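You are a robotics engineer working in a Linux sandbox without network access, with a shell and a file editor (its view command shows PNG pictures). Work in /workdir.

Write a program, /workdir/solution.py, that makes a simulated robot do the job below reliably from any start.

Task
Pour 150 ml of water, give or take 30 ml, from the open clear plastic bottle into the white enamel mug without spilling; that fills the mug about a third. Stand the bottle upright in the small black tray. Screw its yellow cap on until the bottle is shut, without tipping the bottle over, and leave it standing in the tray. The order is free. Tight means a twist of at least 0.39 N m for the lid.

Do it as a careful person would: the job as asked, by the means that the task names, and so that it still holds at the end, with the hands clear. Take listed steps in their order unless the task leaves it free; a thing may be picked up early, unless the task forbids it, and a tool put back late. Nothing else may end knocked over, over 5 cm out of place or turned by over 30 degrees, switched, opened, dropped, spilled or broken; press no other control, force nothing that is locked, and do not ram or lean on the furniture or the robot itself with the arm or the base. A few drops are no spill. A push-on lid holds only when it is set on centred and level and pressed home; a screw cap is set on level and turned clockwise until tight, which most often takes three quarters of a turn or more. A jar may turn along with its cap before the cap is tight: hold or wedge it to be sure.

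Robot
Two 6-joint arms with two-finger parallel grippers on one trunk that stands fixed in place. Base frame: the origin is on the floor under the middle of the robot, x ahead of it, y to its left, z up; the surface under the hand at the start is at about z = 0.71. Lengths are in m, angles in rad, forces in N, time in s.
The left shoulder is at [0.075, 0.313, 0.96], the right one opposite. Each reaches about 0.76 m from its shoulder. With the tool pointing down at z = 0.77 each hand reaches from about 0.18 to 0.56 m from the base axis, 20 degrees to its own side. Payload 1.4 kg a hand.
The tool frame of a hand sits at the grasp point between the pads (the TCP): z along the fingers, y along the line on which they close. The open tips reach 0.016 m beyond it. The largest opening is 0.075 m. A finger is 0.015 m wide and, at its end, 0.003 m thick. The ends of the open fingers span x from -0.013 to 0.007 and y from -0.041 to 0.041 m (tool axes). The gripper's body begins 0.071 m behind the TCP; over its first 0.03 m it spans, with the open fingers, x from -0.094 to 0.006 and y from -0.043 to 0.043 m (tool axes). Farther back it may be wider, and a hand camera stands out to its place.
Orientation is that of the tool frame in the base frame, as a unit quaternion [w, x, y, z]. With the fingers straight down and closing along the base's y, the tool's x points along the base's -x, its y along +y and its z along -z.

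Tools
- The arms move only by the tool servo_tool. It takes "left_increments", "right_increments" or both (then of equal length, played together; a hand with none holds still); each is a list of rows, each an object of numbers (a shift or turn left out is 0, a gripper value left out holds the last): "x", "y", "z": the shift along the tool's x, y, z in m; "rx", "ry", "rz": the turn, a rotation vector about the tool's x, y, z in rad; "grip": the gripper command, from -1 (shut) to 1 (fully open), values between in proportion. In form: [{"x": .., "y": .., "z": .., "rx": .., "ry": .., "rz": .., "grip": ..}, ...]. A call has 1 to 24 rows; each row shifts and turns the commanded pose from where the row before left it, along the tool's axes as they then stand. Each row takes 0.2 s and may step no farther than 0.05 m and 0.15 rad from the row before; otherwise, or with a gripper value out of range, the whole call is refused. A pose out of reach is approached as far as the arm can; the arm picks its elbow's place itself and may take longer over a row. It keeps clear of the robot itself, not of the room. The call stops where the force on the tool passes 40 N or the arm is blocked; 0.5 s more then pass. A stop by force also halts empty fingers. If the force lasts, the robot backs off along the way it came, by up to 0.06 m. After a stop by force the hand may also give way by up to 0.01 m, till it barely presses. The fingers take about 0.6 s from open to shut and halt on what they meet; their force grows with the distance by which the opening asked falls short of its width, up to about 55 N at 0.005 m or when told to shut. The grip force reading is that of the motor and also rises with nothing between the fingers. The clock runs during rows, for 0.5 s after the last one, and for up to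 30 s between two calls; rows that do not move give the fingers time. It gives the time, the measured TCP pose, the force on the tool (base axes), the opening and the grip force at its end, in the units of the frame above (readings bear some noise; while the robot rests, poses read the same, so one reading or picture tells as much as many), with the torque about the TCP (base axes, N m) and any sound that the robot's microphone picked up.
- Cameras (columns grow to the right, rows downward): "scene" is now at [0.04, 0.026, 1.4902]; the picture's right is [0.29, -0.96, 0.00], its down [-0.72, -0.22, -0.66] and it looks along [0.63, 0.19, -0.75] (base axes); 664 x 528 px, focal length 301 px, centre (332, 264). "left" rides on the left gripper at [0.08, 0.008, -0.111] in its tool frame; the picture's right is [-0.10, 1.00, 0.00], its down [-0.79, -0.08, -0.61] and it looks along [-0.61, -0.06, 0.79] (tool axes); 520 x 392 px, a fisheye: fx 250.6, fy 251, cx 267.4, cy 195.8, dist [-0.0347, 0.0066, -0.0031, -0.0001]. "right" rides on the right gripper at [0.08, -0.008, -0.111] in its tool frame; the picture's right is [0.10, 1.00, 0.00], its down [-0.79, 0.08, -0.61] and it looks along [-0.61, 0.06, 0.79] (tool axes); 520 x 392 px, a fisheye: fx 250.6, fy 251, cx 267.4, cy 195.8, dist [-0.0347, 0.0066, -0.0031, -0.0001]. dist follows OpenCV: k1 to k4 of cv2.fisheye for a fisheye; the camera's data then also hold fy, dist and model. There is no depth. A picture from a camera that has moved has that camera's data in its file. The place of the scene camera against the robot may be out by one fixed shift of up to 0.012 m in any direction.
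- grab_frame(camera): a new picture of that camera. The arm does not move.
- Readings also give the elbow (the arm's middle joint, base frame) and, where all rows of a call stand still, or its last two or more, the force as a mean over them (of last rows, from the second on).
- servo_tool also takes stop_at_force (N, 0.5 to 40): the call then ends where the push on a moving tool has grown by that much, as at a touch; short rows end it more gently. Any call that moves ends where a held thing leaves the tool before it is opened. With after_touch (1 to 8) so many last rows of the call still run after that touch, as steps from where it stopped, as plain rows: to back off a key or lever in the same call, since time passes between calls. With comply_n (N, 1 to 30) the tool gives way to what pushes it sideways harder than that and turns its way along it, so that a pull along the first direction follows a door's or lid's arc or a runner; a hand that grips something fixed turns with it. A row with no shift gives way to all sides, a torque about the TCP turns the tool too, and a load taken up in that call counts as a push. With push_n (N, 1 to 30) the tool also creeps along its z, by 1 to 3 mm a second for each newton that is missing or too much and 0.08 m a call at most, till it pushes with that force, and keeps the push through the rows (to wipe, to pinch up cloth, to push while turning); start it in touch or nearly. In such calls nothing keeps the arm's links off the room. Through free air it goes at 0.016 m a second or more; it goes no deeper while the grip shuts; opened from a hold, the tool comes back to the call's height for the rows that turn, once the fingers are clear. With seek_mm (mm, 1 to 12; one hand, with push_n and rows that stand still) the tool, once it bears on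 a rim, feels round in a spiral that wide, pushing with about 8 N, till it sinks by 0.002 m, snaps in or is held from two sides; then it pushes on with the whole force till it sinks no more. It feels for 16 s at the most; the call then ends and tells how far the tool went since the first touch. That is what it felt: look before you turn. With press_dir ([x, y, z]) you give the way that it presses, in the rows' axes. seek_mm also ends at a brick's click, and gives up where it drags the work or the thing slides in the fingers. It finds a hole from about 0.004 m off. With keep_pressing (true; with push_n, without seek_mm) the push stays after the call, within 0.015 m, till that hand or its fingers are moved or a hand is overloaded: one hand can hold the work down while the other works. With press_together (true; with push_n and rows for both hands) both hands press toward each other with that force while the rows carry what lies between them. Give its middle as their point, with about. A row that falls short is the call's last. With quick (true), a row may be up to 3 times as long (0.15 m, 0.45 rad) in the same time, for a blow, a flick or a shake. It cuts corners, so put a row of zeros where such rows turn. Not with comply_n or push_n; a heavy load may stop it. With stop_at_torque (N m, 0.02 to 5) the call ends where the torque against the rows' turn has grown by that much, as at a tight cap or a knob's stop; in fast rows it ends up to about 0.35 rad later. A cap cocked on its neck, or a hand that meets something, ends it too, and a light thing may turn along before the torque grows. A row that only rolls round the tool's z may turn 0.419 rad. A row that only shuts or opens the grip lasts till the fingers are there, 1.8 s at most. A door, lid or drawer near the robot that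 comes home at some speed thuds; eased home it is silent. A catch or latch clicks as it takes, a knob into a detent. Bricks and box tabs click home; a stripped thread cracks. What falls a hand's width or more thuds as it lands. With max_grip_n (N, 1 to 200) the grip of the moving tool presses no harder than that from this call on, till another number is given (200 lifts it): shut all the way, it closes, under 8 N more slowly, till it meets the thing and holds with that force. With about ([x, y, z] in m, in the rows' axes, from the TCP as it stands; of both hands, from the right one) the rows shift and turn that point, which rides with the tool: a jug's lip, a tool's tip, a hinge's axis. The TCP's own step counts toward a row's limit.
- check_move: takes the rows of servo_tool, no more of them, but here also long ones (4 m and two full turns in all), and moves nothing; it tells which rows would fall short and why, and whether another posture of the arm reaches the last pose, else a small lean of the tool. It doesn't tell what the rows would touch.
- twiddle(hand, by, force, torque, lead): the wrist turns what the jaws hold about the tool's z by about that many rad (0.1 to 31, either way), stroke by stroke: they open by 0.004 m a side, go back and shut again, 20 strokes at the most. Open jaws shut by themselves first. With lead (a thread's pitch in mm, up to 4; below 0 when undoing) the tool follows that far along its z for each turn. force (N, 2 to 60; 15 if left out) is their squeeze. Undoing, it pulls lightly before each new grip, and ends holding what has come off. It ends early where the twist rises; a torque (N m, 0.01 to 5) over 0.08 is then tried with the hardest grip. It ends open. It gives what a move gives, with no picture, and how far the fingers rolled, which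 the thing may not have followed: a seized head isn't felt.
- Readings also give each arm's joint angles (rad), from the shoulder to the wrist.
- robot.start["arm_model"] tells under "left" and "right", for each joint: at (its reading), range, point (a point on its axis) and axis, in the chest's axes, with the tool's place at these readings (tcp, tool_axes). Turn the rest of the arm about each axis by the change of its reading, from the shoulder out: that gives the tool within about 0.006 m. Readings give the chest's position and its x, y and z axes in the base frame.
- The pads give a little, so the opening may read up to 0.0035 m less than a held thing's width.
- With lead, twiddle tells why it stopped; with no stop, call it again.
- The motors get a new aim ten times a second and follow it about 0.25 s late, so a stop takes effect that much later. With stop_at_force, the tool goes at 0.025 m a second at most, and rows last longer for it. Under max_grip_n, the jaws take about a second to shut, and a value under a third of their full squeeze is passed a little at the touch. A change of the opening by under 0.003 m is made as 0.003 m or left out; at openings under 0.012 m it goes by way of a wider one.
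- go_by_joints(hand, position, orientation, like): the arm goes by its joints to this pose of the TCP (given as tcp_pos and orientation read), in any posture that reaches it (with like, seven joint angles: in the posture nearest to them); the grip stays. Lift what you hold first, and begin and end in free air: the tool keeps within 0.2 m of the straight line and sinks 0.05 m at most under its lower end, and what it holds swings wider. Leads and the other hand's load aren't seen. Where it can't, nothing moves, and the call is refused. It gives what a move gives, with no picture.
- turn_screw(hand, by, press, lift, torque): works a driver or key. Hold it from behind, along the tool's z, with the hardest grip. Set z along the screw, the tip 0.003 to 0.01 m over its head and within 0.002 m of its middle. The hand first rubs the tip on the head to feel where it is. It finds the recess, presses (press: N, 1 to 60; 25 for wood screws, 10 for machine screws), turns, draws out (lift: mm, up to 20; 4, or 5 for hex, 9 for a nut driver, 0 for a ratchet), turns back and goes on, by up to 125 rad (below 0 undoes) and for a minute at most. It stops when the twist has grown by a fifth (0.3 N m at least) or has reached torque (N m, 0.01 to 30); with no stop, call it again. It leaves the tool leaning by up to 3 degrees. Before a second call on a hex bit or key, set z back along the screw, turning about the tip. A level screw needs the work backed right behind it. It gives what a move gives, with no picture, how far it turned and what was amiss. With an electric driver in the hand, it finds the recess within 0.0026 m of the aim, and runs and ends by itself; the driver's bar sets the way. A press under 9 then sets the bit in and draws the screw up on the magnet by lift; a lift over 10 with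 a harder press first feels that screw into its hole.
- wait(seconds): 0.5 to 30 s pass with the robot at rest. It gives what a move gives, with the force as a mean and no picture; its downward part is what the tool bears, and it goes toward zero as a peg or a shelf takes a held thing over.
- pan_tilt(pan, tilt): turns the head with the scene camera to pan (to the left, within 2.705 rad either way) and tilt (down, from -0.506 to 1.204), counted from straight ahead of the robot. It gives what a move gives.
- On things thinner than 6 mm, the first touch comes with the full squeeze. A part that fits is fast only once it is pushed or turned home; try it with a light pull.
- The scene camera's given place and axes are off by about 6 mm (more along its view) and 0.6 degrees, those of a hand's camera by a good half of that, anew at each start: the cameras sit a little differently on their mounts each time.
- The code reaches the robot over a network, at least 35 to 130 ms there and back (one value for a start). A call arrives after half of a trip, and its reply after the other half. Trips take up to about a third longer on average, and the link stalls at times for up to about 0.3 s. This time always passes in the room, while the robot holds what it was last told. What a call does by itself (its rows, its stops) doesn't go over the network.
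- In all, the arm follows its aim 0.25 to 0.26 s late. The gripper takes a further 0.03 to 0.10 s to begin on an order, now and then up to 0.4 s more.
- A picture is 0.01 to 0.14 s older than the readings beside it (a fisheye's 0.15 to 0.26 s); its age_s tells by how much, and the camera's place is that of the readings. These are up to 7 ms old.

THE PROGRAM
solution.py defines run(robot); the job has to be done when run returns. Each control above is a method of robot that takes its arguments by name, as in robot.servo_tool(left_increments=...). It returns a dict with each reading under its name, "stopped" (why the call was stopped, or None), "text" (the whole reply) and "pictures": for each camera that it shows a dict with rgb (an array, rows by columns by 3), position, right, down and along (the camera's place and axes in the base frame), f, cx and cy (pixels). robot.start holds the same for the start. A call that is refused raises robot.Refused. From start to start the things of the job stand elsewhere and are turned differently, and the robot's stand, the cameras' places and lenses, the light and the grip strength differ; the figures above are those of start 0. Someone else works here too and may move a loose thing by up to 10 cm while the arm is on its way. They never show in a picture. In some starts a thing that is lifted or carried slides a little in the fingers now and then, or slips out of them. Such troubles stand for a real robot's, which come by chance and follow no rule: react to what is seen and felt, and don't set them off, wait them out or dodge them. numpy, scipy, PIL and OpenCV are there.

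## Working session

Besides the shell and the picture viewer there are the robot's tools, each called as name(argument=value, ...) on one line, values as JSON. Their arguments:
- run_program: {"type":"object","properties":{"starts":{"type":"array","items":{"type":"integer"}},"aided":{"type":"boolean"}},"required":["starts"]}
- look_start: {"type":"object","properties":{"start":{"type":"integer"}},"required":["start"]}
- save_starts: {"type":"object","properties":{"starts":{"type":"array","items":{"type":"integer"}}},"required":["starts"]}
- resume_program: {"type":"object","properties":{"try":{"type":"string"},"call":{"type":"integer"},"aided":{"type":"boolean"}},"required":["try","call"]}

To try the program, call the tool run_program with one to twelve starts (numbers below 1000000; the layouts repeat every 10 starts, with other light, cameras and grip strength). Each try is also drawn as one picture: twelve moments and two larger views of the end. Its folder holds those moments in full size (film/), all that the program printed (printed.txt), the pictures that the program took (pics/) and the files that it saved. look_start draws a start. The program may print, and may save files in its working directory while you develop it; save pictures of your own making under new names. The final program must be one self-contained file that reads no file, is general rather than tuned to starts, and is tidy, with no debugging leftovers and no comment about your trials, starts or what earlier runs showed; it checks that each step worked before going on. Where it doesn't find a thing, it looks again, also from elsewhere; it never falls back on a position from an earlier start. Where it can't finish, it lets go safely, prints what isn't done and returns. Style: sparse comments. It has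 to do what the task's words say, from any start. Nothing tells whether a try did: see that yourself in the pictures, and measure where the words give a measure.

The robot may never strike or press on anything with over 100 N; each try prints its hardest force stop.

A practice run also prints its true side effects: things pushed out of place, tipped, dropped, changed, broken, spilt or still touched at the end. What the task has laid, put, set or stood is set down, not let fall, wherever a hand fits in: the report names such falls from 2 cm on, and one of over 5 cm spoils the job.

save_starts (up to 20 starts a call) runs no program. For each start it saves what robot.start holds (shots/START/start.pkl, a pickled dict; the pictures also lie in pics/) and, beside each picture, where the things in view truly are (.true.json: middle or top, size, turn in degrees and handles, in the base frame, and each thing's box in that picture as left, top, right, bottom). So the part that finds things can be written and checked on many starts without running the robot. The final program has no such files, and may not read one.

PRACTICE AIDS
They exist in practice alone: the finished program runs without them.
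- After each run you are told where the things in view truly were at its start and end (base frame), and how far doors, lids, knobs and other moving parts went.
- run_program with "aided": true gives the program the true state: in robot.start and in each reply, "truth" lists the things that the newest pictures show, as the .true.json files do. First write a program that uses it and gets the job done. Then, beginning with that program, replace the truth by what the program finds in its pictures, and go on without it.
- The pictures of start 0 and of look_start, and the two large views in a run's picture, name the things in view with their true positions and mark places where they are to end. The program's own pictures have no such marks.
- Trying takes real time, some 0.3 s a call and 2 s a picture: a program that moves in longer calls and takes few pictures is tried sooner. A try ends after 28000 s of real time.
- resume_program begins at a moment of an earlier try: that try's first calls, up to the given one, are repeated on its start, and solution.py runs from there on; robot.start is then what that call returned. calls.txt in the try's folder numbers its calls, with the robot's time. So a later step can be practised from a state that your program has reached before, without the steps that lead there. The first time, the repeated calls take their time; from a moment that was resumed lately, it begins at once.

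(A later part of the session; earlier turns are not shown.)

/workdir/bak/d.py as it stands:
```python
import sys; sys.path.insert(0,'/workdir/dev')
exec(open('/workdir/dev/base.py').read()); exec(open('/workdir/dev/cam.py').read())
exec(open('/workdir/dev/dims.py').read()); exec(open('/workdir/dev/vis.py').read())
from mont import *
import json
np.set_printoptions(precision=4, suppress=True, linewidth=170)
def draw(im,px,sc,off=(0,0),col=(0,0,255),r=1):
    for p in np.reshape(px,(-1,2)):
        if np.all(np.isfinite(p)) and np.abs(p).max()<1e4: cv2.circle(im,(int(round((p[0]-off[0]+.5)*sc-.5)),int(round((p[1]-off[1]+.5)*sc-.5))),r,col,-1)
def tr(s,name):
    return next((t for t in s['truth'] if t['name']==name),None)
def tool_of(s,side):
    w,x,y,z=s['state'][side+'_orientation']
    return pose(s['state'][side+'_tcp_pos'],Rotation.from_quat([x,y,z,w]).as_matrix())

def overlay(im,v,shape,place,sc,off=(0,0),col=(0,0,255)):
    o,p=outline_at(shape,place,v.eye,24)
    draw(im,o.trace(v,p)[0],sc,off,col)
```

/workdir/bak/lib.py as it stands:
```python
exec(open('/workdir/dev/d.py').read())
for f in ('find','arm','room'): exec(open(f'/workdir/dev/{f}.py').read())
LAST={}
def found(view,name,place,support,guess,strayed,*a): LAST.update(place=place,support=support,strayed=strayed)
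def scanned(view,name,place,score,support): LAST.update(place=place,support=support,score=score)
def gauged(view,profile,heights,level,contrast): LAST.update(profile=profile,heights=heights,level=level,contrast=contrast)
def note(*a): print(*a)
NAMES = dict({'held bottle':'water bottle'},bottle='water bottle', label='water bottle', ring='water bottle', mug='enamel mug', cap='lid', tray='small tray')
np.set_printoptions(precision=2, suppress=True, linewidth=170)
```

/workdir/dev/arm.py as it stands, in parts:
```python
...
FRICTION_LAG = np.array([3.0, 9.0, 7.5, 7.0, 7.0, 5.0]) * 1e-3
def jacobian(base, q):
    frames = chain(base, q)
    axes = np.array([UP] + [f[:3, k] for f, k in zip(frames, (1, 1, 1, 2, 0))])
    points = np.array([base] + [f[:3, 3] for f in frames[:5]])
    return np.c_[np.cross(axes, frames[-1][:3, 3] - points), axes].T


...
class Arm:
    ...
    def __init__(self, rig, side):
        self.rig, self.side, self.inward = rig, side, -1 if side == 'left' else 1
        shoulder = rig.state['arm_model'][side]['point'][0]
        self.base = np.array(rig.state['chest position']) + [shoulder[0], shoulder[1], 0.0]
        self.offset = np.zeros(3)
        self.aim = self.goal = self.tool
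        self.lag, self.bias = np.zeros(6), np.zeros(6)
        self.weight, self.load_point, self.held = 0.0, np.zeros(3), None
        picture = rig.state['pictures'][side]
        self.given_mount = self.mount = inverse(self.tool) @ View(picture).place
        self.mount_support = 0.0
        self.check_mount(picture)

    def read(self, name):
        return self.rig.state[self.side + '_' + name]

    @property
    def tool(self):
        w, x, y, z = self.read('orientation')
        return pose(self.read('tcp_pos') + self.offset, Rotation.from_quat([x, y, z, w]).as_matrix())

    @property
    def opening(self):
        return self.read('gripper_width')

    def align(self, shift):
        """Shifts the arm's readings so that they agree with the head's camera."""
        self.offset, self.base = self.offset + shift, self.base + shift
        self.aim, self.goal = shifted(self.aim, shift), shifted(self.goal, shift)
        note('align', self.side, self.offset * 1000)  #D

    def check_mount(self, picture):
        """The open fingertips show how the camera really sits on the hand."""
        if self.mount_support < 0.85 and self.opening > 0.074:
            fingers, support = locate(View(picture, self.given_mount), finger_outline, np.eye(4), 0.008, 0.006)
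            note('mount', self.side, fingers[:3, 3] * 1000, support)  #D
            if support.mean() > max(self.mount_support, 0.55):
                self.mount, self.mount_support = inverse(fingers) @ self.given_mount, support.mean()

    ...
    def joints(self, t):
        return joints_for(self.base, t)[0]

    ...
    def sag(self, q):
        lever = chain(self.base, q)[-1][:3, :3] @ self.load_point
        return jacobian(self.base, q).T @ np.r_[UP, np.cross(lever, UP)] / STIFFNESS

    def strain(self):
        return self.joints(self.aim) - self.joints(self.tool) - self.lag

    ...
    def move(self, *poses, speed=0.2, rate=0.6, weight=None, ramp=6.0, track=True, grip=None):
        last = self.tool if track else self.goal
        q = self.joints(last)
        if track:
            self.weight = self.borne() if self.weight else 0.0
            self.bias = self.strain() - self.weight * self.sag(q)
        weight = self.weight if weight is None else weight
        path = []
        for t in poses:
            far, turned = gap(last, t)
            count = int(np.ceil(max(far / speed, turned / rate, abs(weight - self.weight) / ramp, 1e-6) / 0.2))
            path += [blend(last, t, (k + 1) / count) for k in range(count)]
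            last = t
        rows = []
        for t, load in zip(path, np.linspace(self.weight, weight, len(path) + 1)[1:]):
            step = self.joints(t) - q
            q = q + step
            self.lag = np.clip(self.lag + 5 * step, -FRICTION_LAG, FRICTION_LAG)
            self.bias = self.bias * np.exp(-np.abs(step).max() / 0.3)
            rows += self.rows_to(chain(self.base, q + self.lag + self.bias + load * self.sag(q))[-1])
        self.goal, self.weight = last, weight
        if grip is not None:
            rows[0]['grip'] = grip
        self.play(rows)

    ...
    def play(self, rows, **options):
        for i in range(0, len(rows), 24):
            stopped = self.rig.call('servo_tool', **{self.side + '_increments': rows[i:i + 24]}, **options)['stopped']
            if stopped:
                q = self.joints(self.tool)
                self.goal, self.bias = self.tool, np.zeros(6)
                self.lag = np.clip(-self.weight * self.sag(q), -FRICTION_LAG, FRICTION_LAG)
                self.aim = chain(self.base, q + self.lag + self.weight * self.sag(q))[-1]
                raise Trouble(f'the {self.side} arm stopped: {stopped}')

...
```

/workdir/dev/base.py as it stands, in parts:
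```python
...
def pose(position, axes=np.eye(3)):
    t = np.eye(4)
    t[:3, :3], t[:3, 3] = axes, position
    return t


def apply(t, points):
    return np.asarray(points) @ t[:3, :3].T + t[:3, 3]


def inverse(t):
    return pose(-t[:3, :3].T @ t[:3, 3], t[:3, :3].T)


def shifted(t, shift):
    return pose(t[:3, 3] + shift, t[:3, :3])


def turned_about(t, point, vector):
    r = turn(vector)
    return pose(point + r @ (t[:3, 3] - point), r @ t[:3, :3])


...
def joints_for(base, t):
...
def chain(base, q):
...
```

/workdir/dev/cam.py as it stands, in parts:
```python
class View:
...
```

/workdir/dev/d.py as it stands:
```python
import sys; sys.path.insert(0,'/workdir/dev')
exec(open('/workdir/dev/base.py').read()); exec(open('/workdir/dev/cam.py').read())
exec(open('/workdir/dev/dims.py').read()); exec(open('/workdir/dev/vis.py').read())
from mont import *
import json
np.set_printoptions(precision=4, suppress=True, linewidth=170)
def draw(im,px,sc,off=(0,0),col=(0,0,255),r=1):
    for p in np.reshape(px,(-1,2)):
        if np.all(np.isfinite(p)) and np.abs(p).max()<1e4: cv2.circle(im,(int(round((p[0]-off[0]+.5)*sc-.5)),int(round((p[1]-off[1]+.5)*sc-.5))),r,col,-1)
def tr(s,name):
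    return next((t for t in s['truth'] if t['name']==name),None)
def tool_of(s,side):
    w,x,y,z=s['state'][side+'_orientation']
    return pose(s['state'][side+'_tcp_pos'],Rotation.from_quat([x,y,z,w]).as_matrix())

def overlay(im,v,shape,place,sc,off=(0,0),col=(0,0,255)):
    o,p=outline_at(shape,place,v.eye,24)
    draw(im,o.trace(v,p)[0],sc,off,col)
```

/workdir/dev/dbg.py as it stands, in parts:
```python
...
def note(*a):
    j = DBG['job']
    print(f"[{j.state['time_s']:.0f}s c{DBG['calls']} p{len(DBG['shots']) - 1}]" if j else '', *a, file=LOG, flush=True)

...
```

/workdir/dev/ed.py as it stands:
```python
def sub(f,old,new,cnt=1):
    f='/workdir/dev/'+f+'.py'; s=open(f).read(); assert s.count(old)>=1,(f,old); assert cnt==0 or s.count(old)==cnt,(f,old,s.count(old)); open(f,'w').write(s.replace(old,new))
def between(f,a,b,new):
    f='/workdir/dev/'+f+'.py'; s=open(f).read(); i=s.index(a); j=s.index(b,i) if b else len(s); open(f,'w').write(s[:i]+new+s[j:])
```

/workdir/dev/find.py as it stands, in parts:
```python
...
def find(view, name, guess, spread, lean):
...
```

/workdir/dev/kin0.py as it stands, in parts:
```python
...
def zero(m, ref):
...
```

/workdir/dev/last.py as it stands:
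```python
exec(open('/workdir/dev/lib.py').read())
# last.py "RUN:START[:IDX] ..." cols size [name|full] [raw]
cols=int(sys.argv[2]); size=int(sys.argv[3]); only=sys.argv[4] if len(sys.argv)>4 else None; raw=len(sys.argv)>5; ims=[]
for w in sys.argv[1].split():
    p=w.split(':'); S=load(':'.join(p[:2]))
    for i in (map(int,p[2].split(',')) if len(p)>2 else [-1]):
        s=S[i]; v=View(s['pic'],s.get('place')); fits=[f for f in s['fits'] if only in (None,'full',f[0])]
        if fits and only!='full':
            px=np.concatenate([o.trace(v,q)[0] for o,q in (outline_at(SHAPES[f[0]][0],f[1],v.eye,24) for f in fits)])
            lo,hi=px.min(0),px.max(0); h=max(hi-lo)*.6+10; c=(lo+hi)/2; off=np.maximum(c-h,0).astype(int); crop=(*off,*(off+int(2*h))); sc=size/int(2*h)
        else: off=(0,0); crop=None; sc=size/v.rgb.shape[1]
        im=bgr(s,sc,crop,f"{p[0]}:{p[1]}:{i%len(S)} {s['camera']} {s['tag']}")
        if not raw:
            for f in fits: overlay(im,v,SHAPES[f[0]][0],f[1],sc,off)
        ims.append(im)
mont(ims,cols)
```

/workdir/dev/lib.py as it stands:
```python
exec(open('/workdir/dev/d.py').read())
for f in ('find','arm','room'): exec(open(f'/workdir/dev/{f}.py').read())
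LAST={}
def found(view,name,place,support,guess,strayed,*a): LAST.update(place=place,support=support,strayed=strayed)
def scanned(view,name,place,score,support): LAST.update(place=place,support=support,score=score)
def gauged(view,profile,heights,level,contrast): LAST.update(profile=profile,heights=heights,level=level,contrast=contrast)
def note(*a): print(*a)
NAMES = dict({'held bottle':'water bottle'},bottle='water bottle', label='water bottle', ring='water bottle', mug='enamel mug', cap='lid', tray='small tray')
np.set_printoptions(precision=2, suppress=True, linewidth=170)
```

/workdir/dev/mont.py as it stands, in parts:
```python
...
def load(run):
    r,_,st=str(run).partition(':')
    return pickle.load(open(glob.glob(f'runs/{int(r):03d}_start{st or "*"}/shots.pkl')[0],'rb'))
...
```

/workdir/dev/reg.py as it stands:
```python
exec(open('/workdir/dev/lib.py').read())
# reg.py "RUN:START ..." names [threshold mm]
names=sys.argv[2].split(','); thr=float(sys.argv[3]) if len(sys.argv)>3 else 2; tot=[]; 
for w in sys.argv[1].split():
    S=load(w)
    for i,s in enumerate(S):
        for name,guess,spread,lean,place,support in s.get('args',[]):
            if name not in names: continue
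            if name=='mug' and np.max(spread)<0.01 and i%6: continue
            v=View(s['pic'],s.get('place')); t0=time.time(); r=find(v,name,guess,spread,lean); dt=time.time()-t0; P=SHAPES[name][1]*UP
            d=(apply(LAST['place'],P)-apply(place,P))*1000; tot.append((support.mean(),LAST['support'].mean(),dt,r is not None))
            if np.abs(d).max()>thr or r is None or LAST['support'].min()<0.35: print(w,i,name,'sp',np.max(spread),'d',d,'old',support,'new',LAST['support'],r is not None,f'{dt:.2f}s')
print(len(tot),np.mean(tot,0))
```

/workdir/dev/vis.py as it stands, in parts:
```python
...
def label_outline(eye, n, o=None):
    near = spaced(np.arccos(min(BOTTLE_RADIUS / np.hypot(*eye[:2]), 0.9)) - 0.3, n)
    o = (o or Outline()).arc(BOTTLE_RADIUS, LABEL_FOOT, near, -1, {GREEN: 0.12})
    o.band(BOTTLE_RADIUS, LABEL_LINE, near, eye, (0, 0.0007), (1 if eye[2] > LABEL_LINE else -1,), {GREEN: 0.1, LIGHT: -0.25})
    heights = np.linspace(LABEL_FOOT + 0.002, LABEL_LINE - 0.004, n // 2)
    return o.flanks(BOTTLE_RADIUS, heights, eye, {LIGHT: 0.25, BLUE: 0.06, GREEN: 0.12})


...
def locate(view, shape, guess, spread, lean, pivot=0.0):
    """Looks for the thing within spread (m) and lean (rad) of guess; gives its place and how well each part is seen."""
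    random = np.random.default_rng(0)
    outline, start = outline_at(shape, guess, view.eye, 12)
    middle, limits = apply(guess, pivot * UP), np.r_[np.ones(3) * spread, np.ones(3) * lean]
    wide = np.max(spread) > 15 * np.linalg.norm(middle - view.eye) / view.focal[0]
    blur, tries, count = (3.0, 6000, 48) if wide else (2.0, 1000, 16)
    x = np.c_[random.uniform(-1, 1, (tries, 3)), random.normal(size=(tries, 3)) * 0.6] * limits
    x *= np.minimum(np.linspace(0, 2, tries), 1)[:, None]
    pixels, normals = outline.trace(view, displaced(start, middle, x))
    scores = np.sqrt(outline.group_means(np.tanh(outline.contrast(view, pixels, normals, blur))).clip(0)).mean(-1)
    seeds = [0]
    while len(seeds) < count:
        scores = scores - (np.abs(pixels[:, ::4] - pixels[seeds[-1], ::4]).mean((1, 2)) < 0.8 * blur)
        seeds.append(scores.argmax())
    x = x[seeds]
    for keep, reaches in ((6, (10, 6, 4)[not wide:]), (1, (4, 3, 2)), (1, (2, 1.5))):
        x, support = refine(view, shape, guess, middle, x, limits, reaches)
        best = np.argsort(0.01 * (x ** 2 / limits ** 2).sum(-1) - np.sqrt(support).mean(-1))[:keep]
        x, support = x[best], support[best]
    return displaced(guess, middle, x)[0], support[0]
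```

View /workdir/dev/m0.png

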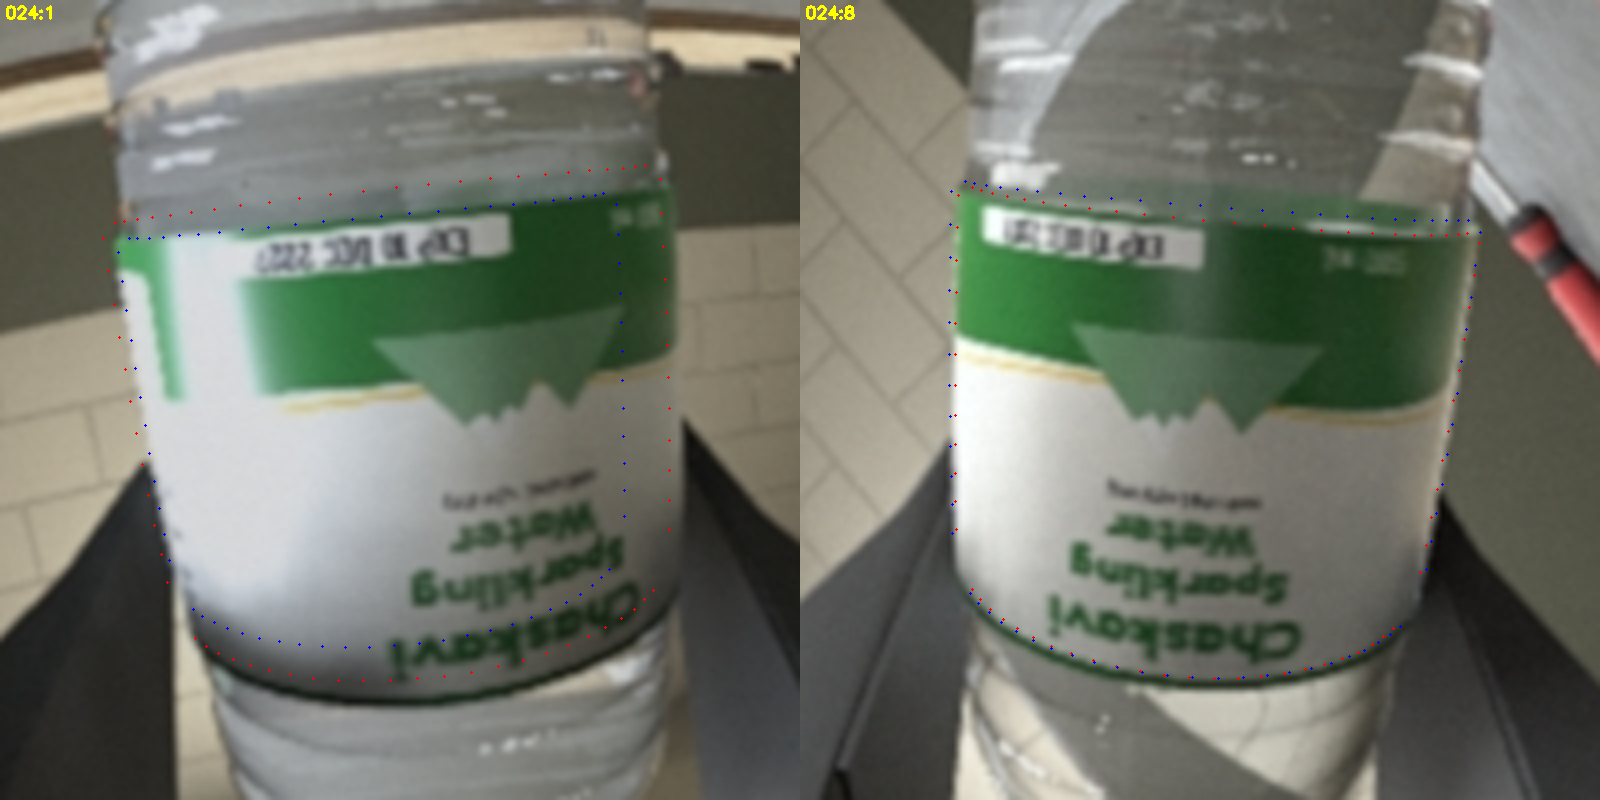

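```bash
cd /workdir; python3 - <<'EOF'
exec(open('dev/ed.py').read())
sub('vis',"near, -1, {GREEN: 0.12})","near, -1, {GREEN: 0.12, LIGHT: -0.45})")
sub('vis','''    blur, tries, count = (3.0, 6000, 48) if wide else (2.0, 1000, 16)
    x = np.c_[random.uniform(-1, 1, (tries, 3)), random.normal(size=(tries, 3)) * 0.6] * limits
''','''    blur, tries, count = (2.5, 6000, 64) if wide else (2.0, 1000, 24)
    x = np.c_[random.uniform(-1.2, 1.2, (tries, 3)), np.zeros((tries, 3))] * limits
''')
sub('vis',"mean((1, 2)) < 0.8 * blur)","mean((1, 2)) < 1.0 * blur)")
sub('vis',"((6, (10, 6, 4)[not wide:]),","((12, (8, 5, 3)[not wide:]),")
sub('vis',"(1, (4, 3, 2)), (1, (2, 1.5))):","(1, (3, 2)), (1, (2, 1.5))):")
EOF
python3 dev/reg.py "022:0 023:1 023:2 023:3 023:4 023:5 023:6 024:1 024:2 024:4 024:6 024:7 024:8 024:9" "label,held bottle,bottle,mug,ring" 1.5; cat > dev/t20.py <<'EOF'
exec(open('/workdir/dev/lib.py').read())
# perturbed guesses
rng=np.random.default_rng(int(sys.argv[3]) if len(sys.argv)>3 else 0); n=bad=0
for w in sys.argv[1].split():
    for i,s in enumerate(load(w)):
        for name,guess,spread,lean,place,support in s.get('args',[]):
            if name not in sys.argv[2].split(',') or support.mean()<.6 or np.max(spread)<.009: continue
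            v=View(s['pic'],s.get('place')); P=SHAPES[name][1]*UP
            for k in range(2):
                g=shifted(turned_about(place,apply(place,P),rng.normal(size=3)*.6*lean),rng.uniform(-1,1,3)*spread*.9)
                r=find(v,name,g,spread,lean); d=(apply(LAST['place'],P)-apply(place,P))*1000; n+=1
                if np.linalg.norm(d)>4 or r is None: bad+=1; print(w,i,name,spread,d,support,LAST['support'],r is not None)
print(bad,'of',n)
EOF
python3 dev/t20.py "022:0 023:1 023:2 023:3 023:4 023:5 023:6 024:4 024:5 024:7 024:8 024:9" "label,held bottle,bottle,mug,cap"
```

```text
022:0 6 mug sp 0.04 d [-0.01  0.   -0.  ] old [0.92 0.93 0.34] new [0.92 0.93 0.34] True 0.36s
022:0 59 bottle sp 0.035 d [17.02 -2.08 -7.52] old [0.87 0.61 0.   0.19] new [0.9  0.23 0.11 0.21] True 0.39s
023:1 3 label sp 0.01 d [-13.95   0.12  -1.39] old [0.6  0.39 0.48] new [0.65 0.82 0.72] True 0.25s
023:1 4 label sp 0.01 d [-11.6    0.27  -1.06] old [0.74 0.25 0.51] new [0.77 1.   0.73] True 0.25s
023:1 5 held bottle sp 0.012 d [-13.95  -0.15  -0.52] old [0.58 0.37 0.23] new [0.52 1.   0.75] True 0.26s
023:3 5 mug sp 0.04 d [-0. -0. -0.] old [0.88 0.97 0.19] new [0.88 0.97 0.19] True 0.35s
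023:3 54 bottle sp 0.035 d [ 0.01 -0.    0.  ] old [0.87 0.7  0.01 0.32] new [0.89 0.71 0.01 0.32] True 0.35s
023:4 3 label sp 0.01 d [-1.02 11.55 -1.68] old [0.55 0.17 0.5 ] new [0.7  0.94 0.6 ] True 0.27s
023:4 4 label sp 0.01 d [-1.12 11.53 -2.26] old [0.65 0.21 0.53] new [0.69 0.96 0.7 ] True 0.26s
023:4 5 held bottle sp 0.012 d [-9.61  5.7  -2.13] old [0.55 0.19 0.48] new [0.57 1.   0.64] True 0.27s
023:5 4 label sp 0.01 d [-14.59   0.84  -2.21] old [0.82 0.39 0.49] new [0.83 1.   0.84] True 0.24s
023:5 7 ring sp 0.035 d [-15.85 -17.98  -0.01] old [0.17] new [0.16] False 0.13s
023:6 4 label sp 0.01 d [-8.19 -0.13 -1.67] old [0.82 0.15 0.43] new [0.79 0.94 0.55] True 0.30s
023:6 30 ring sp 0.035 d [0.06 0.06 0.  ] old [0.13] new [0.13] False 0.05s
024:1 3 label sp 0.01 d [-14.     0.12  -1.53] old [0.62 0.4  0.5 ] new [0.62 0.8  0.67] True 0.25s
024:7 14 mug sp 0.04 d [-0.03 -0.01  0.01] old [0.56 0.68 0.14] new [0.56 0.68 0.14] True 0.34s
024:7 15 mug sp 0.015 d [-0.02 -0.01  0.02] old [0.83 0.94 0.18] new [0.83 0.95 0.18] True 0.30s
024:7 51 ring sp 0.015 d [-0.09 -0.03 -0.  ] old [0.21] new [0.21] False 0.05s
024:7 63 bottle sp 0.035 d [-0.42  0.22  0.3 ] old [0.85 0.76 0.02 0.39] new [0.85 0.76 0.01 0.38] True 0.37s
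024:8 15 held bottle sp 0.012 d [2.41 0.59 1.04] old [0.   0.99 0.68] new [0.62 1.   0.98] True 0.24s
024:9 16 mug sp 0.04 d [-0.01  0.01 -0.01] old [0.84 0.83 0.21] new [0.84 0.83 0.21] True 0.33s
217 [0.77 0.79 0.22 0.99]
0 of 296
```

```bash
cd /workdir; python3 dev/last.py "022:0:59 023:3:54 024:4:60 024:7:63 024:5:71 024:7:65" 3 520 full; grep -h -A8 "gripped" runs/024_start7/log.txt | tail -n 1; grep -E "seat|screw" runs/024_start7/log.txt | cut -c1-140;  grep -E "seat|screw" runs/024_start4/log.txt | cut -c1-140
```

```text
[284s c213 p65] seat [ 1.81 -0.74] h 216.3 z 956.3 ('true', array([ 2.69, -0.87]), 217, 1, 0)
[240s c181 p58] screwing 0.047793951023931955 45.067630486417144 -27.038094219080225 59.99999999999999
[280s c209 p64] seat [4.55 3.83] h 242.5 z 981.6 ('true', array([6.23, 3.18]), 243, 1, 0)
[284s c213 p65] seat [ 1.81 -0.74] h 216.3 z 956.3 ('true', array([ 2.69, -0.87]), 217, 1, 0)
[289s c217 p66] seat [1.86 0.84] h 216.9 z 956.4 ('true', array([2.24, 0.02]), 217, 1, 0)
[293s c221 p67] seat [0.42 0.1 ] h 217.9 z 957.0 ('true', array([0., 0.]), 218, 1, 0)
[297s c225 p68] seat [-2.   -2.87] h 212.3 z 950.1 ('true', array([-1.31, -4.04]), 213, 1, 0)
[300s c228 p69] seat [-2.37 -4.63] h 213.1 z 949.6 ('true', array([-3.09, -4.95]), 213, 1, 0)
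[306s c233 p70] seat [ 0.19 -0.8 ] h 217.0 z 956.4 ('true', array([ 0.45, -0.89]), 217, 1, 0)
[310s c237 p71] seat [-2.39  0.47] h 217.9 z 957.7 ('true', array([-1.35,  0.44]), 218, 2, 0)
[314s c241 p72] seat [-1.74  1.27] h 204.4 z 943.7 ('true', array([0., 0.]), 206, 0, 0)
[314s c241 p72] screw 0 T 0.1 ex 0.00 hold 0.02 w 0.0305 z 943.7
[316s c242 p72] screw 10 T 0.1 ex 0.00 hold -0.03 w 0.0305 z 943.5
[317s c243 p72] screw 20 T 0.13 ex 0.00 hold -0.03 w 0.0305 z 942.9
[318s c244 p72] screw 30 T 0.1 ex 0.00 hold 0.01 w 0.0305 z 942.6
[319s c245 p72] screw 40 T 0.13 ex 0.03 hold -0.12 w 0.0305 z 942.7
[332s c254 p72] screw 50 T 0.13 ex 0.03 hold 0.01 w 0.0305 z 944.5
[333s c255 p72] screw 60 T 0.15 ex 0.03 hold -0.06 w 0.0305 z 944.5
[334s c256 p72] screw 70 T 0.1 ex -0.03 hold -0.02 w 0.0305 z 944.1
[335s c257 p72] screw 80 T 0.13 ex 0.01 hold -0.04 w 0.0305 z 943.6
[336s c258 p72] screw 90 T 0.13 ex 0.00 hold -0.03 w 0.0305 z 943.4
[338s c259 p72] screw 100 T 0.07 ex -0.06 hold -0.07 w 0.0305 z 943.3
[349s c268 p72] screw 110 T 0.11 ex -0.02 hold -0.02 w 0.0308 z 942.5
[350s c269 p72] screw 120 T 0.12 ex 0.00 hold -0.06 w 0.0308 z 942.1
[351s c270 p72] screw 130 T 0.18 ex 0.06 hold -0.03 w 0.0308 z 941.8
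[352s c271 p72] screw 140 T 0.08 ex -0.04 hold -0.03 w 0.0308 z 941.5
[354s c272 p72] screw 150 T 0.08 ex -0.04 hold -0.05 w 0.0308 z 941.3
[355s c273 p72] screw 160 T 0.08 ex -0.03 hold 0.01 w 0.0308 z 941.0
[367s c282 p72] screw 170 T 0.12 ex 0.01 hold -0.06 w 0.0305 z 940.1
[368s c283 p72] screw 180 T 0.1 ex -0.01 hold -0.04 w 0.0305 z 939.8
[369s c284 p72] screw 191 T 0.17 ex 0.06 hold 0.05 w 0.0305 z 939.4
[370s c285 p72] screw 201 T 0.11 ex -0.00 hold 0.02 w 0.0305 z 938.9
[371s c286 p72] screw 211 T 0.09 ex -0.02 hold -0.07 w 0.0305 z 938.7
[372s c287 p72] screw 221 T 0.12 ex 0.01 hold -0.04 w 0.0305 z 938.5
[382s c294 p72] screw 231 T 0.25 ex 0.14 hold -0.1 w 0.0308 z 938.9
[383s c295 p72] screw 234 T 0.35 ex 0.24 hold -0.21 w 0.0308 z 939.0
[384s c296 p72] screw 237 T 0.48 ex 0.37 hold -0.29 w 0.0308 z 939.0
[385s c297 p72] screw 241 T 0.54 ex 0.43 hold -0.35 w 0.0308 z 938.4
[386s c298 p72] screw 244 T 0.56 ex 0.45 hold -0.45 w 0.0308 z 938.3
[387s c299 p72] screw 248 T 0.67 ex 0.56 hold -0.54 w 0.0308 z 938.2
[223s c180 p56] screwing 0.046293951023931953 -58.09191622796656 73.40831551335447 59.99999999999999
[254s c201 p61] seat [-4.68  1.75] h 238.3 z 966.6 ('true', array([-7.85,  1.83]), 238, 3, 0)
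[258s c205 p62] seat [0.77 1.26] h 213.6 z 942.6 ('true', array([-2.49,  1.35]), 214, 4, 0)
[262s c209 p63] seat [ 1.63 -0.13] h 216.9 z 945.7 ('true', array([-2.88, -0.86]), 216, 4, 0)
[265s c213 p64] seat [0.01 0.32] h 216.8 z 945.6 ('true', array([-4.12, -0.18]), 216, 4, 0)
[269s c217 p65] seat [ 2.05 -0.8 ] h 207.4 z 936.9 ('true', array([-0.67, -1.24]), 207, 5, 0)
[269s c217 p65] screw 0 T 0.06 ex 0.00 hold -0.02 w 0.0304 z 936.9
[270s c218 p65] screw 10 T 0.09 ex 0.00 hold -0.09 w 0.0304 z 936.3
[271s c219 p65] screw 20 T 0.1 ex 0.00 hold 0.07 w 0.0304 z 936.2
[272s c220 p65] screw 30 T 0.11 ex 0.02 hold 0.01 w 0.0304 z 936.2
[273s c221 p65] screw 40 T 0.11 ex 0.01 hold -0.01 w 0.0304 z 935.9
[284s c230 p65] screw 50 T 0.1 ex 0.00 hold -0.13 w 0.0308 z 935.8
[285s c231 p65] screw 60 T 0.1 ex 0.00 hold -0.08 w 0.0308 z 936.0
[286s c232 p65] screw 70 T 0.11 ex 0.01 hold -0.01 w 0.0308 z 935.7
[287s c233 p65] screw 80 T 0.12 ex 0.02 hold -0.13 w 0.0308 z 936.1
[288s c234 p65] screw 90 T 0.11 ex 0.01 hold 0.0 w 0.0308 z 935.4
[289s c235 p65] screw 100 T 0.13 ex 0.02 hold -0.01 w 0.0308 z 935.4
[301s c244 p65] screw 110 T 0.07 ex -0.04 hold -0.02 w 0.0308 z 935.9
[302s c245 p65] screw 120 T 0.12 ex 0.01 hold -0.03 w 0.0308 z 935.6
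[303s c246 p65] screw 130 T 0.11 ex 0.00 hold -0.07 w 0.0308 z 935.4
[304s c247 p65] screw 140 T 0.12 ex 0.01 hold -0.02 w 0.0308 z 935.1
[305s c248 p65] screw 150 T 0.13 ex 0.02 hold 0.0 w 0.0308 z 935.2
[306s c249 p65] screw 160 T 0.09 ex -0.02 hold -0.02 w 0.0308 z 934.8
[315s c256 p65] screw 170 T 0.06 ex -0.05 hold -0.01 w 0.0306 z 936.0
[316s c257 p65] screw 180 T 0.11 ex 0.00 hold -0.09 w 0.0306 z 936.3
[317s c258 p65] screw 191 T 0.07 ex -0.04 hold -0.03 w 0.0306 z 936.1
[318s c259 p65] screw 201 T 0.12 ex 0.01 hold -0.04 w 0.0306 z 936.1
[319s c260 p65] screw 211 T 0.12 ex 0.01 hold 0.0 w 0.0306 z 935.6
[320s c261 p65] screw 221 T 0.06 ex -0.05 hold -0.01 w 0.0306 z 935.5
[331s c270 p65] screw 231 T 0.08 ex -0.03 hold -0.02 w 0.0309 z 939.0
[332s c271 p65] screw 241 T 0.09 ex -0.02 hold -0.07 w 0.0309 z 938.9
[333s c272 p65] screw 251 T 0.19 ex 0.08 hold -0.03 w 0.0309 z 939.1
[334s c273 p65] screw 261 T 0.42 ex 0.31 hold -0.28 w 0.0308 z 939.3
[334s c274 p65] screw 264 T 0.5 ex 0.39 hold -0.38 w 0.0309 z 939.3
[335s c275 p65] screw 268 T 0.61 ex 0.50 hold -0.45 w 0.0308 z 939.3
[336s c276 p65] screw 271 T 0.65 ex 0.54 hold -0.47 w 0.0308 z 939.5
```

View /workdir/dev/m0.png

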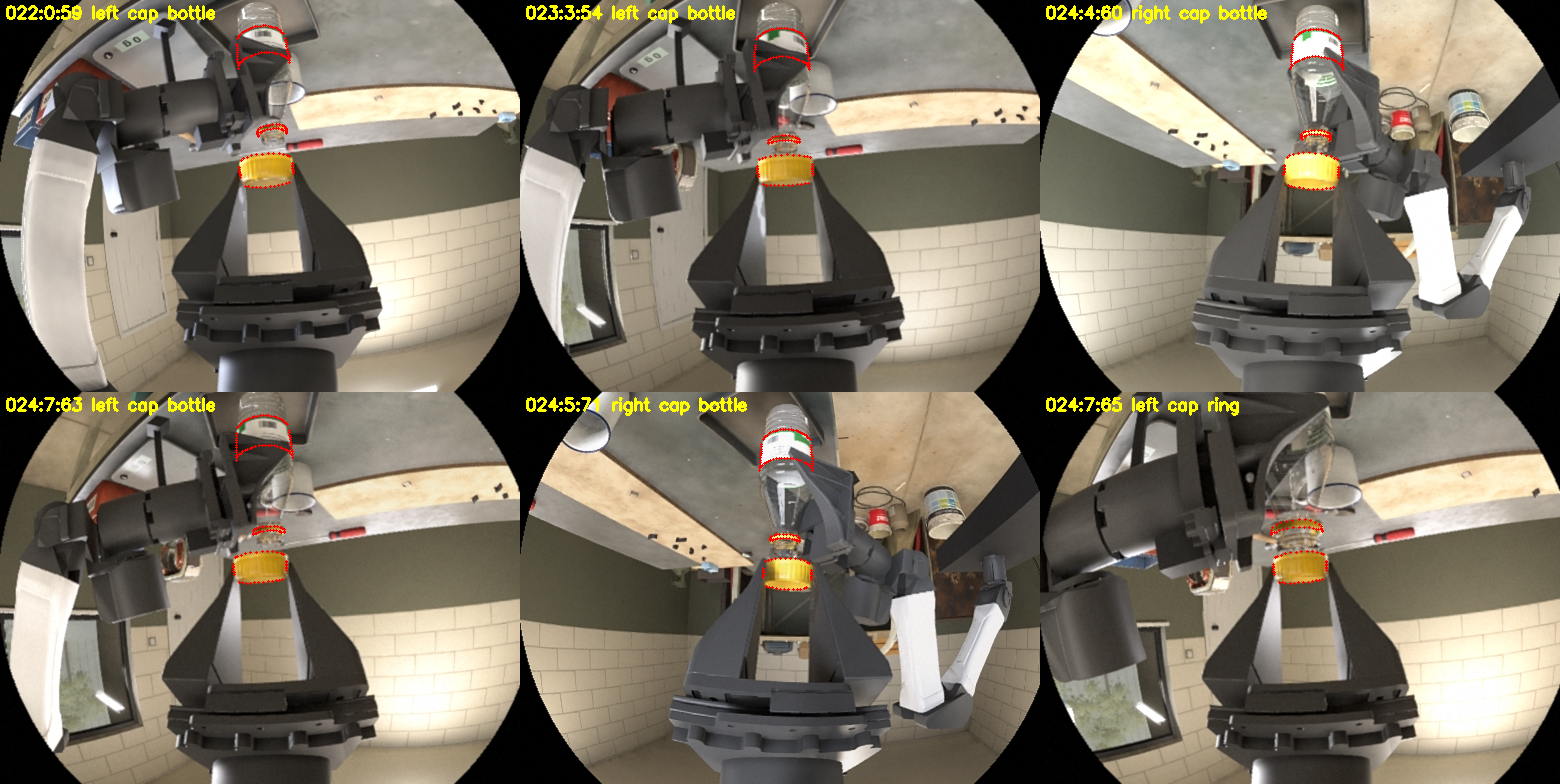

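```bash
cd /workdir; cat dev/pl.sh; for s in 4 5 7 9; do echo == $s; sh dev/pl.sh runs/024_start$s | awk 'NR==1||NR>6' | cut -c1-170; done
```

```text
# pour log, compact
grep -E "tilt|volume|level" $1/log.txt | sed 's/  */ /g; s/^\[\([0-9]*\)s c[0-9]* \(p[0-9]*\)\]/\1 \2/' | awk '/tilt/{printf "\n%s %s t%s/%s/%s ",$1,$2,$4,$6,$8; match($0,/W [-0-9.]*/); printf "%s ",substr($0,RSTART,RLENGTH)} /level/{printf "L%s c%s ",$4,$6} /volume/{printf "V%s %s",$4,$5}'; echo
== 4

119 p22 t72.3/72.7/74 W 4.20 L28.0 c0.003 V0 step
120 p23 t73.8/73.6/74 W 4.71 L13.5 c0.006 V0 step
121 p24 t75.0/74.9/76 W 4.40 L12.0 c0.007 V0 step
122 p25 t76.0/76.2/77 W 4.19 L12.0 c0.009 V0 step
123 p26 t76.9/77.3/78 W 3.98 L11.0 c0.006 V0 step
124 p27 t77.8/77.6/78 W 4.15 L13.0 c0.008 V0 step
125 p28 t78.5/78.5/79 W 4.10 L27.0 c0.002 V0 step
126 p29 t79.3/78.7/80 W 3.85 L25.5 c0.002 V0 step
126 p30 t79.9/80.4/81 W 3.52 L26.0 c0.006 V0 step
127 p31 t80.6/80.3/81 W 3.71 L26.5 c0.004 V0 step
128 p32 t81.2/81.1/82 W 3.21 L11.0 c0.023 V0 step
129 p33 t81.8/81.5/82 W 3.65 L11.0 c0.049 V39 step
130 p34 t82.4/82.7/84 W 3.81 L11.5 c0.056 V41 step
131 p35 t82.9/83.1/84 W 3.33 L16.0 c0.058 V63 step
132 p36 t83.5/83.8/85 W 3.15 L19.0 c0.047 V78 step
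133 p37 t83.9/83.4/84 W 3.32 L22.5 c0.057 V95 step
134 p38 t84.1/84.2/85 W 2.86 L23.0 c0.053 V97 step
135 p39 t84.6/85.3/86 W 3.63 L25.5 c0.052 V109 step
136 p40 t84.8/84.5/85 W 3.32 L27.5 c0.050 V119 step
137 p41 t84.9/85.0/86 W 3.17 L30.5 c0.060 V133 step
139 p42 t72.9/72.9/74 W 2.94 L32.5 c0.068 Vvolume 143.13867390751557
== 5

120 p23 t72.3/72.1/70 W 4.54 L31.0 c0.005 V0 step
120 p24 t73.8/73.8/72 W 3.68 L45.0 c0.005 V0 step
122 p25 t75.0/75.1/73 W 3.94 L31.0 c0.003 V0 step
122 p26 t76.0/76.1/74 W 3.71 L35.5 c0.003 V0 step
123 p27 t76.9/76.4/75 W 3.96 L32.0 c0.009 V0 step
124 p28 t77.8/77.4/76 W 4.22 L32.5 c0.006 V0 step
125 p29 t78.5/79.3/78 W 3.49 L27.0 c0.011 V0 step
126 p30 t79.3/79.2/78 W 3.47 L37.0 c0.005 V0 step
127 p31 t79.9/79.9/78 W 4.07 L30.5 c0.010 V0 step
128 p32 t80.6/80.3/79 W 3.46 L31.5 c0.009 V0 step
129 p33 t81.2/81.0/79 W 4.08 L24.5 c0.009 V0 step
130 p34 t81.8/82.1/80 W 3.96 L26.0 c0.006 V0 step
131 p35 t82.4/82.5/81 W 3.81 L38.0 c0.006 V0 step
132 p36 t82.9/82.7/81 W 3.80 L32.0 c0.006 V0 step
133 p37 t83.5/83.1/82 W 3.79 L27.0 c0.010 V0 step
134 p38 t84.0/84.6/83 W 2.69 L35.0 c0.007 V0 step
135 p39 t84.5/84.4/83 W 3.40 L15.5 c0.039 V61 step
136 p40 t85.0/85.2/84 W 3.94 L15.5 c0.034 V61 step
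137 p41 t85.6/85.7/84 W 2.94 L18.0 c0.049 V73 step
138 p42 t86.1/86.0/84 W 2.76 L21.0 c0.052 V87 step
139 p43 t86.4/86.1/85 W 3.19 L24.0 c0.062 V102 step
140 p44 t86.6/87.1/86 W 2.54 L24.5 c0.068 V104 step
141 p45 t87.1/87.5/86 W 3.32 L27.5 c0.068 V119 step
142 p46 t87.1/86.4/85 W 2.29 L29.5 c0.073 V129 step
143 p47 t87.2/86.8/85 W 2.88 L26.5 c0.066 V114 step
144 p48 t87.7/88.5/87 W 2.44 L29.0 c0.066 V126 step
145 p49 t87.8/87.0/85 W 2.25 L31.0 c0.073 V136 step
146 p50 t87.8/88.3/87 W 2.29 L32.0 c0.066 V141 step
147 p51 t87.9/88.0/87 W 2.27 L34.0 c0.071 V150 step
149 p52 t75.9/76.1/75 W 2.66 L35.5 c0.077 Vvolume 157.69514922014423
== 7

126 p21 t72.3/72.1/72 W 4.47 L28.0 c0.004 V0 step
127 p22 t73.8/73.9/73 W 4.24 L9.5 c0.006 V0 step
128 p23 t75.0/74.6/74 W 3.18 L10.5 c0.006 V0 step
129 p24 t76.0/76.7/76 W 3.76 L28.5 c0.006 V0 step
130 p25 t76.9/76.5/76 W 4.80 L10.0 c0.012 V0 step
131 p26 t77.8/77.5/77 W 3.37 L6.5 c0.010 V0 step
133 p27 t78.5/79.0/79 W 3.98 L31.5 c0.005 V0 step
134 p28 t79.3/78.5/78 W 3.78 L28.0 c0.009 V0 step
135 p29 t79.9/79.9/80 W 3.43 L6.0 c0.010 V0 step
136 p30 t80.6/80.9/80 W 3.44 L6.0 c0.029 V0 step
137 p31 t81.2/82.3/82 W 3.59 L7.5 c0.057 V22 step
138 p32 t81.8/81.0/80 W 4.08 L9.0 c0.068 V29 step
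140 p33 t82.4/82.1/82 W 3.07 L10.5 c0.061 V36 step
141 p34 t82.9/83.4/83 W 2.79 L14.5 c0.063 V56 step
142 p35 t83.5/83.7/83 W 3.87 L15.0 c0.069 V58 step
143 p36 t84.0/84.5/84 W 3.97 L18.0 c0.067 V73 step
144 p37 t84.4/82.5/82 W 3.06 L20.5 c0.065 V85 step
145 p38 t84.8/86.0/85 W 3.86 L22.5 c0.067 V95 step
147 p39 t85.2/85.1/85 W 3.10 L26.5 c0.075 V114 step
148 p40 t85.3/84.4/84 W 3.04 L27.5 c0.081 V119 step
149 p41 t85.5/86.4/86 W 3.23 L28.0 c0.072 V121 step
150 p42 t85.8/84.8/84 W 2.72 L30.0 c0.080 V131 step
152 p43 t85.9/86.6/86 W 3.03 L31.0 c0.072 V136 step
153 p44 t86.0/86.3/86 W 3.32 L32.5 c0.076 V143 step
156 p45 t74.0/73.8/73 W 3.64 L33.0 c0.075 Vvolume 145.56475312628703
== 9

120 p23 t72.3/72.2/75 W 4.13 L47.0 c0.003 V0 step
122 p24 t73.8/73.8/77 W 4.24 L36.0 c0.004 V0 step
122 p25 t75.0/75.2/78 W 4.17 L40.0 c0.007 V0 step
123 p26 t76.0/75.4/78 W 3.59 L57.5 c0.001 V0 step
124 p27 t76.9/76.9/80 W 4.04 L39.5 c0.005 V0 step
125 p28 t77.8/77.7/80 W 3.49 L2.0 c0.020 V0 step
126 p29 t78.5/79.0/82 W 3.83 L6.0 c0.040 V15 step
127 p30 t79.3/79.0/82 W 3.97 L10.5 c0.051 V36 step
128 p31 t79.9/79.7/82 W 3.60 L12.5 c0.059 V46 step
129 p32 t80.6/80.5/83 W 3.60 L15.0 c0.062 V58 step
130 p33 t81.2/81.0/84 W 3.56 L15.5 c0.064 V61 step
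131 p34 t81.8/82.1/85 W 2.78 L18.5 c0.063 V75 step
132 p35 t82.2/82.3/85 W 3.16 L22.0 c0.058 V92 step
133 p36 t82.5/82.7/85 W 3.59 L24.5 c0.058 V104 step
134 p37 t82.8/82.6/85 W 2.78 L27.0 c0.063 V116 step
135 p38 t82.9/83.2/86 W 3.07 L28.5 c0.058 V124 step
136 p39 t83.0/82.7/85 W 2.62 L31.0 c0.063 V136 step
138 p40 t71.0/70.8/74 W 3.61 L32.0 c0.074 Vvolume 140.7125946887441
```

```bash
cd /workdir; cp dev/job.py bak/job_024.py; cp dev/arm.py bak/arm_024.py; python3 - <<'EOF'
exec(open('dev/ed.py').read())
between('arm',"        self.base = np.array(rig","        self.lag, self.bias",'''        self.base = self.read_base = np.array(rig.state['chest position']) + [shoulder[0], shoulder[1], 0.0]
        self.zero = np.zeros(6)
        self.aim = self.goal = self.tool
''')
between('arm',"        return pose(self.read('tcp_pos') + self.offset","    @property\n    def opening",'''        read = pose(self.read('tcp_pos'), Rotation.from_quat([x, y, z, w]).as_matrix())
        return chain(self.base, joints_for(self.read_base, read)[0] + self.zero)[-1]

''')
between('arm',"    def align(","    def check_mount",'''    def align(self, seen, pivot, known, upright=False):
        """Corrects the readings so that a thing, as this hand has it, is at the known point (and upright)."""
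        thing, goal = inverse(self.tool) @ seen, inverse(self.tool) @ self.goal
        if upright:
            spins = jacobian(self.base, self.joints(self.tool))[3:5, [3, 5]]
            self.zero[[3, 5]] += np.linalg.solve(spins, np.cross(seen[:3, 2], UP)[:2])
        shift = known - apply(self.tool @ thing, pivot * UP)
        self.base, self.aim = self.base + shift, shifted(self.aim, shift)
        self.goal = self.tool @ goal
        note('align', self.side, (self.base - self.read_base) * 1000, self.zero[[3, 5]] / DEG)  #D
        return self.tool @ thing

''')
sub('arm',"return self.joints(self.aim) - self.joints(self.tool) - self.lag","return self.joints(self.aim) + self.zero - self.joints(self.tool) - self.lag")
sub('arm',"chain(self.base, q + self.lag + self.bias + load","chain(self.base, q - self.zero + self.lag + self.bias + load")
sub('arm',"self.aim = chain(self.base, q + self.lag + self.weight * self.sag(q))[-1]","self.aim = chain(self.base, q - self.zero)[-1]")
sub('arm','''                self.goal, self.bias = self.tool, np.zeros(6)
                self.lag = np.clip(-self.weight * self.sag(q), -FRICTION_LAG, FRICTION_LAG)
''','''                self.goal, self.lag, self.bias = self.tool, np.zeros(6), np.zeros(6)
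''')
EOF
grep -n "stopped" -B3 -A8 dev/arm.py | sed -n 1,30p; grep -rn "sag" dev/e1*.py dev/e[2-9].py | head -3
```

```text
133-
134-    def play(self, rows, **options):
135-        for i in range(0, len(rows), 24):
136:            stopped = self.rig.call('servo_tool', **{self.side + '_increments': rows[i:i + 24]}, **options)['stopped']
137:            if stopped:
138-                q = self.joints(self.tool)
139-                self.goal, self.lag, self.bias = self.tool, np.zeros(6), np.zeros(6)
140-                self.aim = chain(self.base, q - self.zero)[-1]
141:                raise Trouble(f'the {self.side} arm stopped: {stopped}')
142-
143-    def settle(self, t, within=0.0015, tries=3):
144-        for _ in range(tries):
145-            far, turned = gap(self.tool, t)
146-            if far + 0.05 * turned < within:
147-                break
148-            self.move(t, speed=0.05)
149-
```

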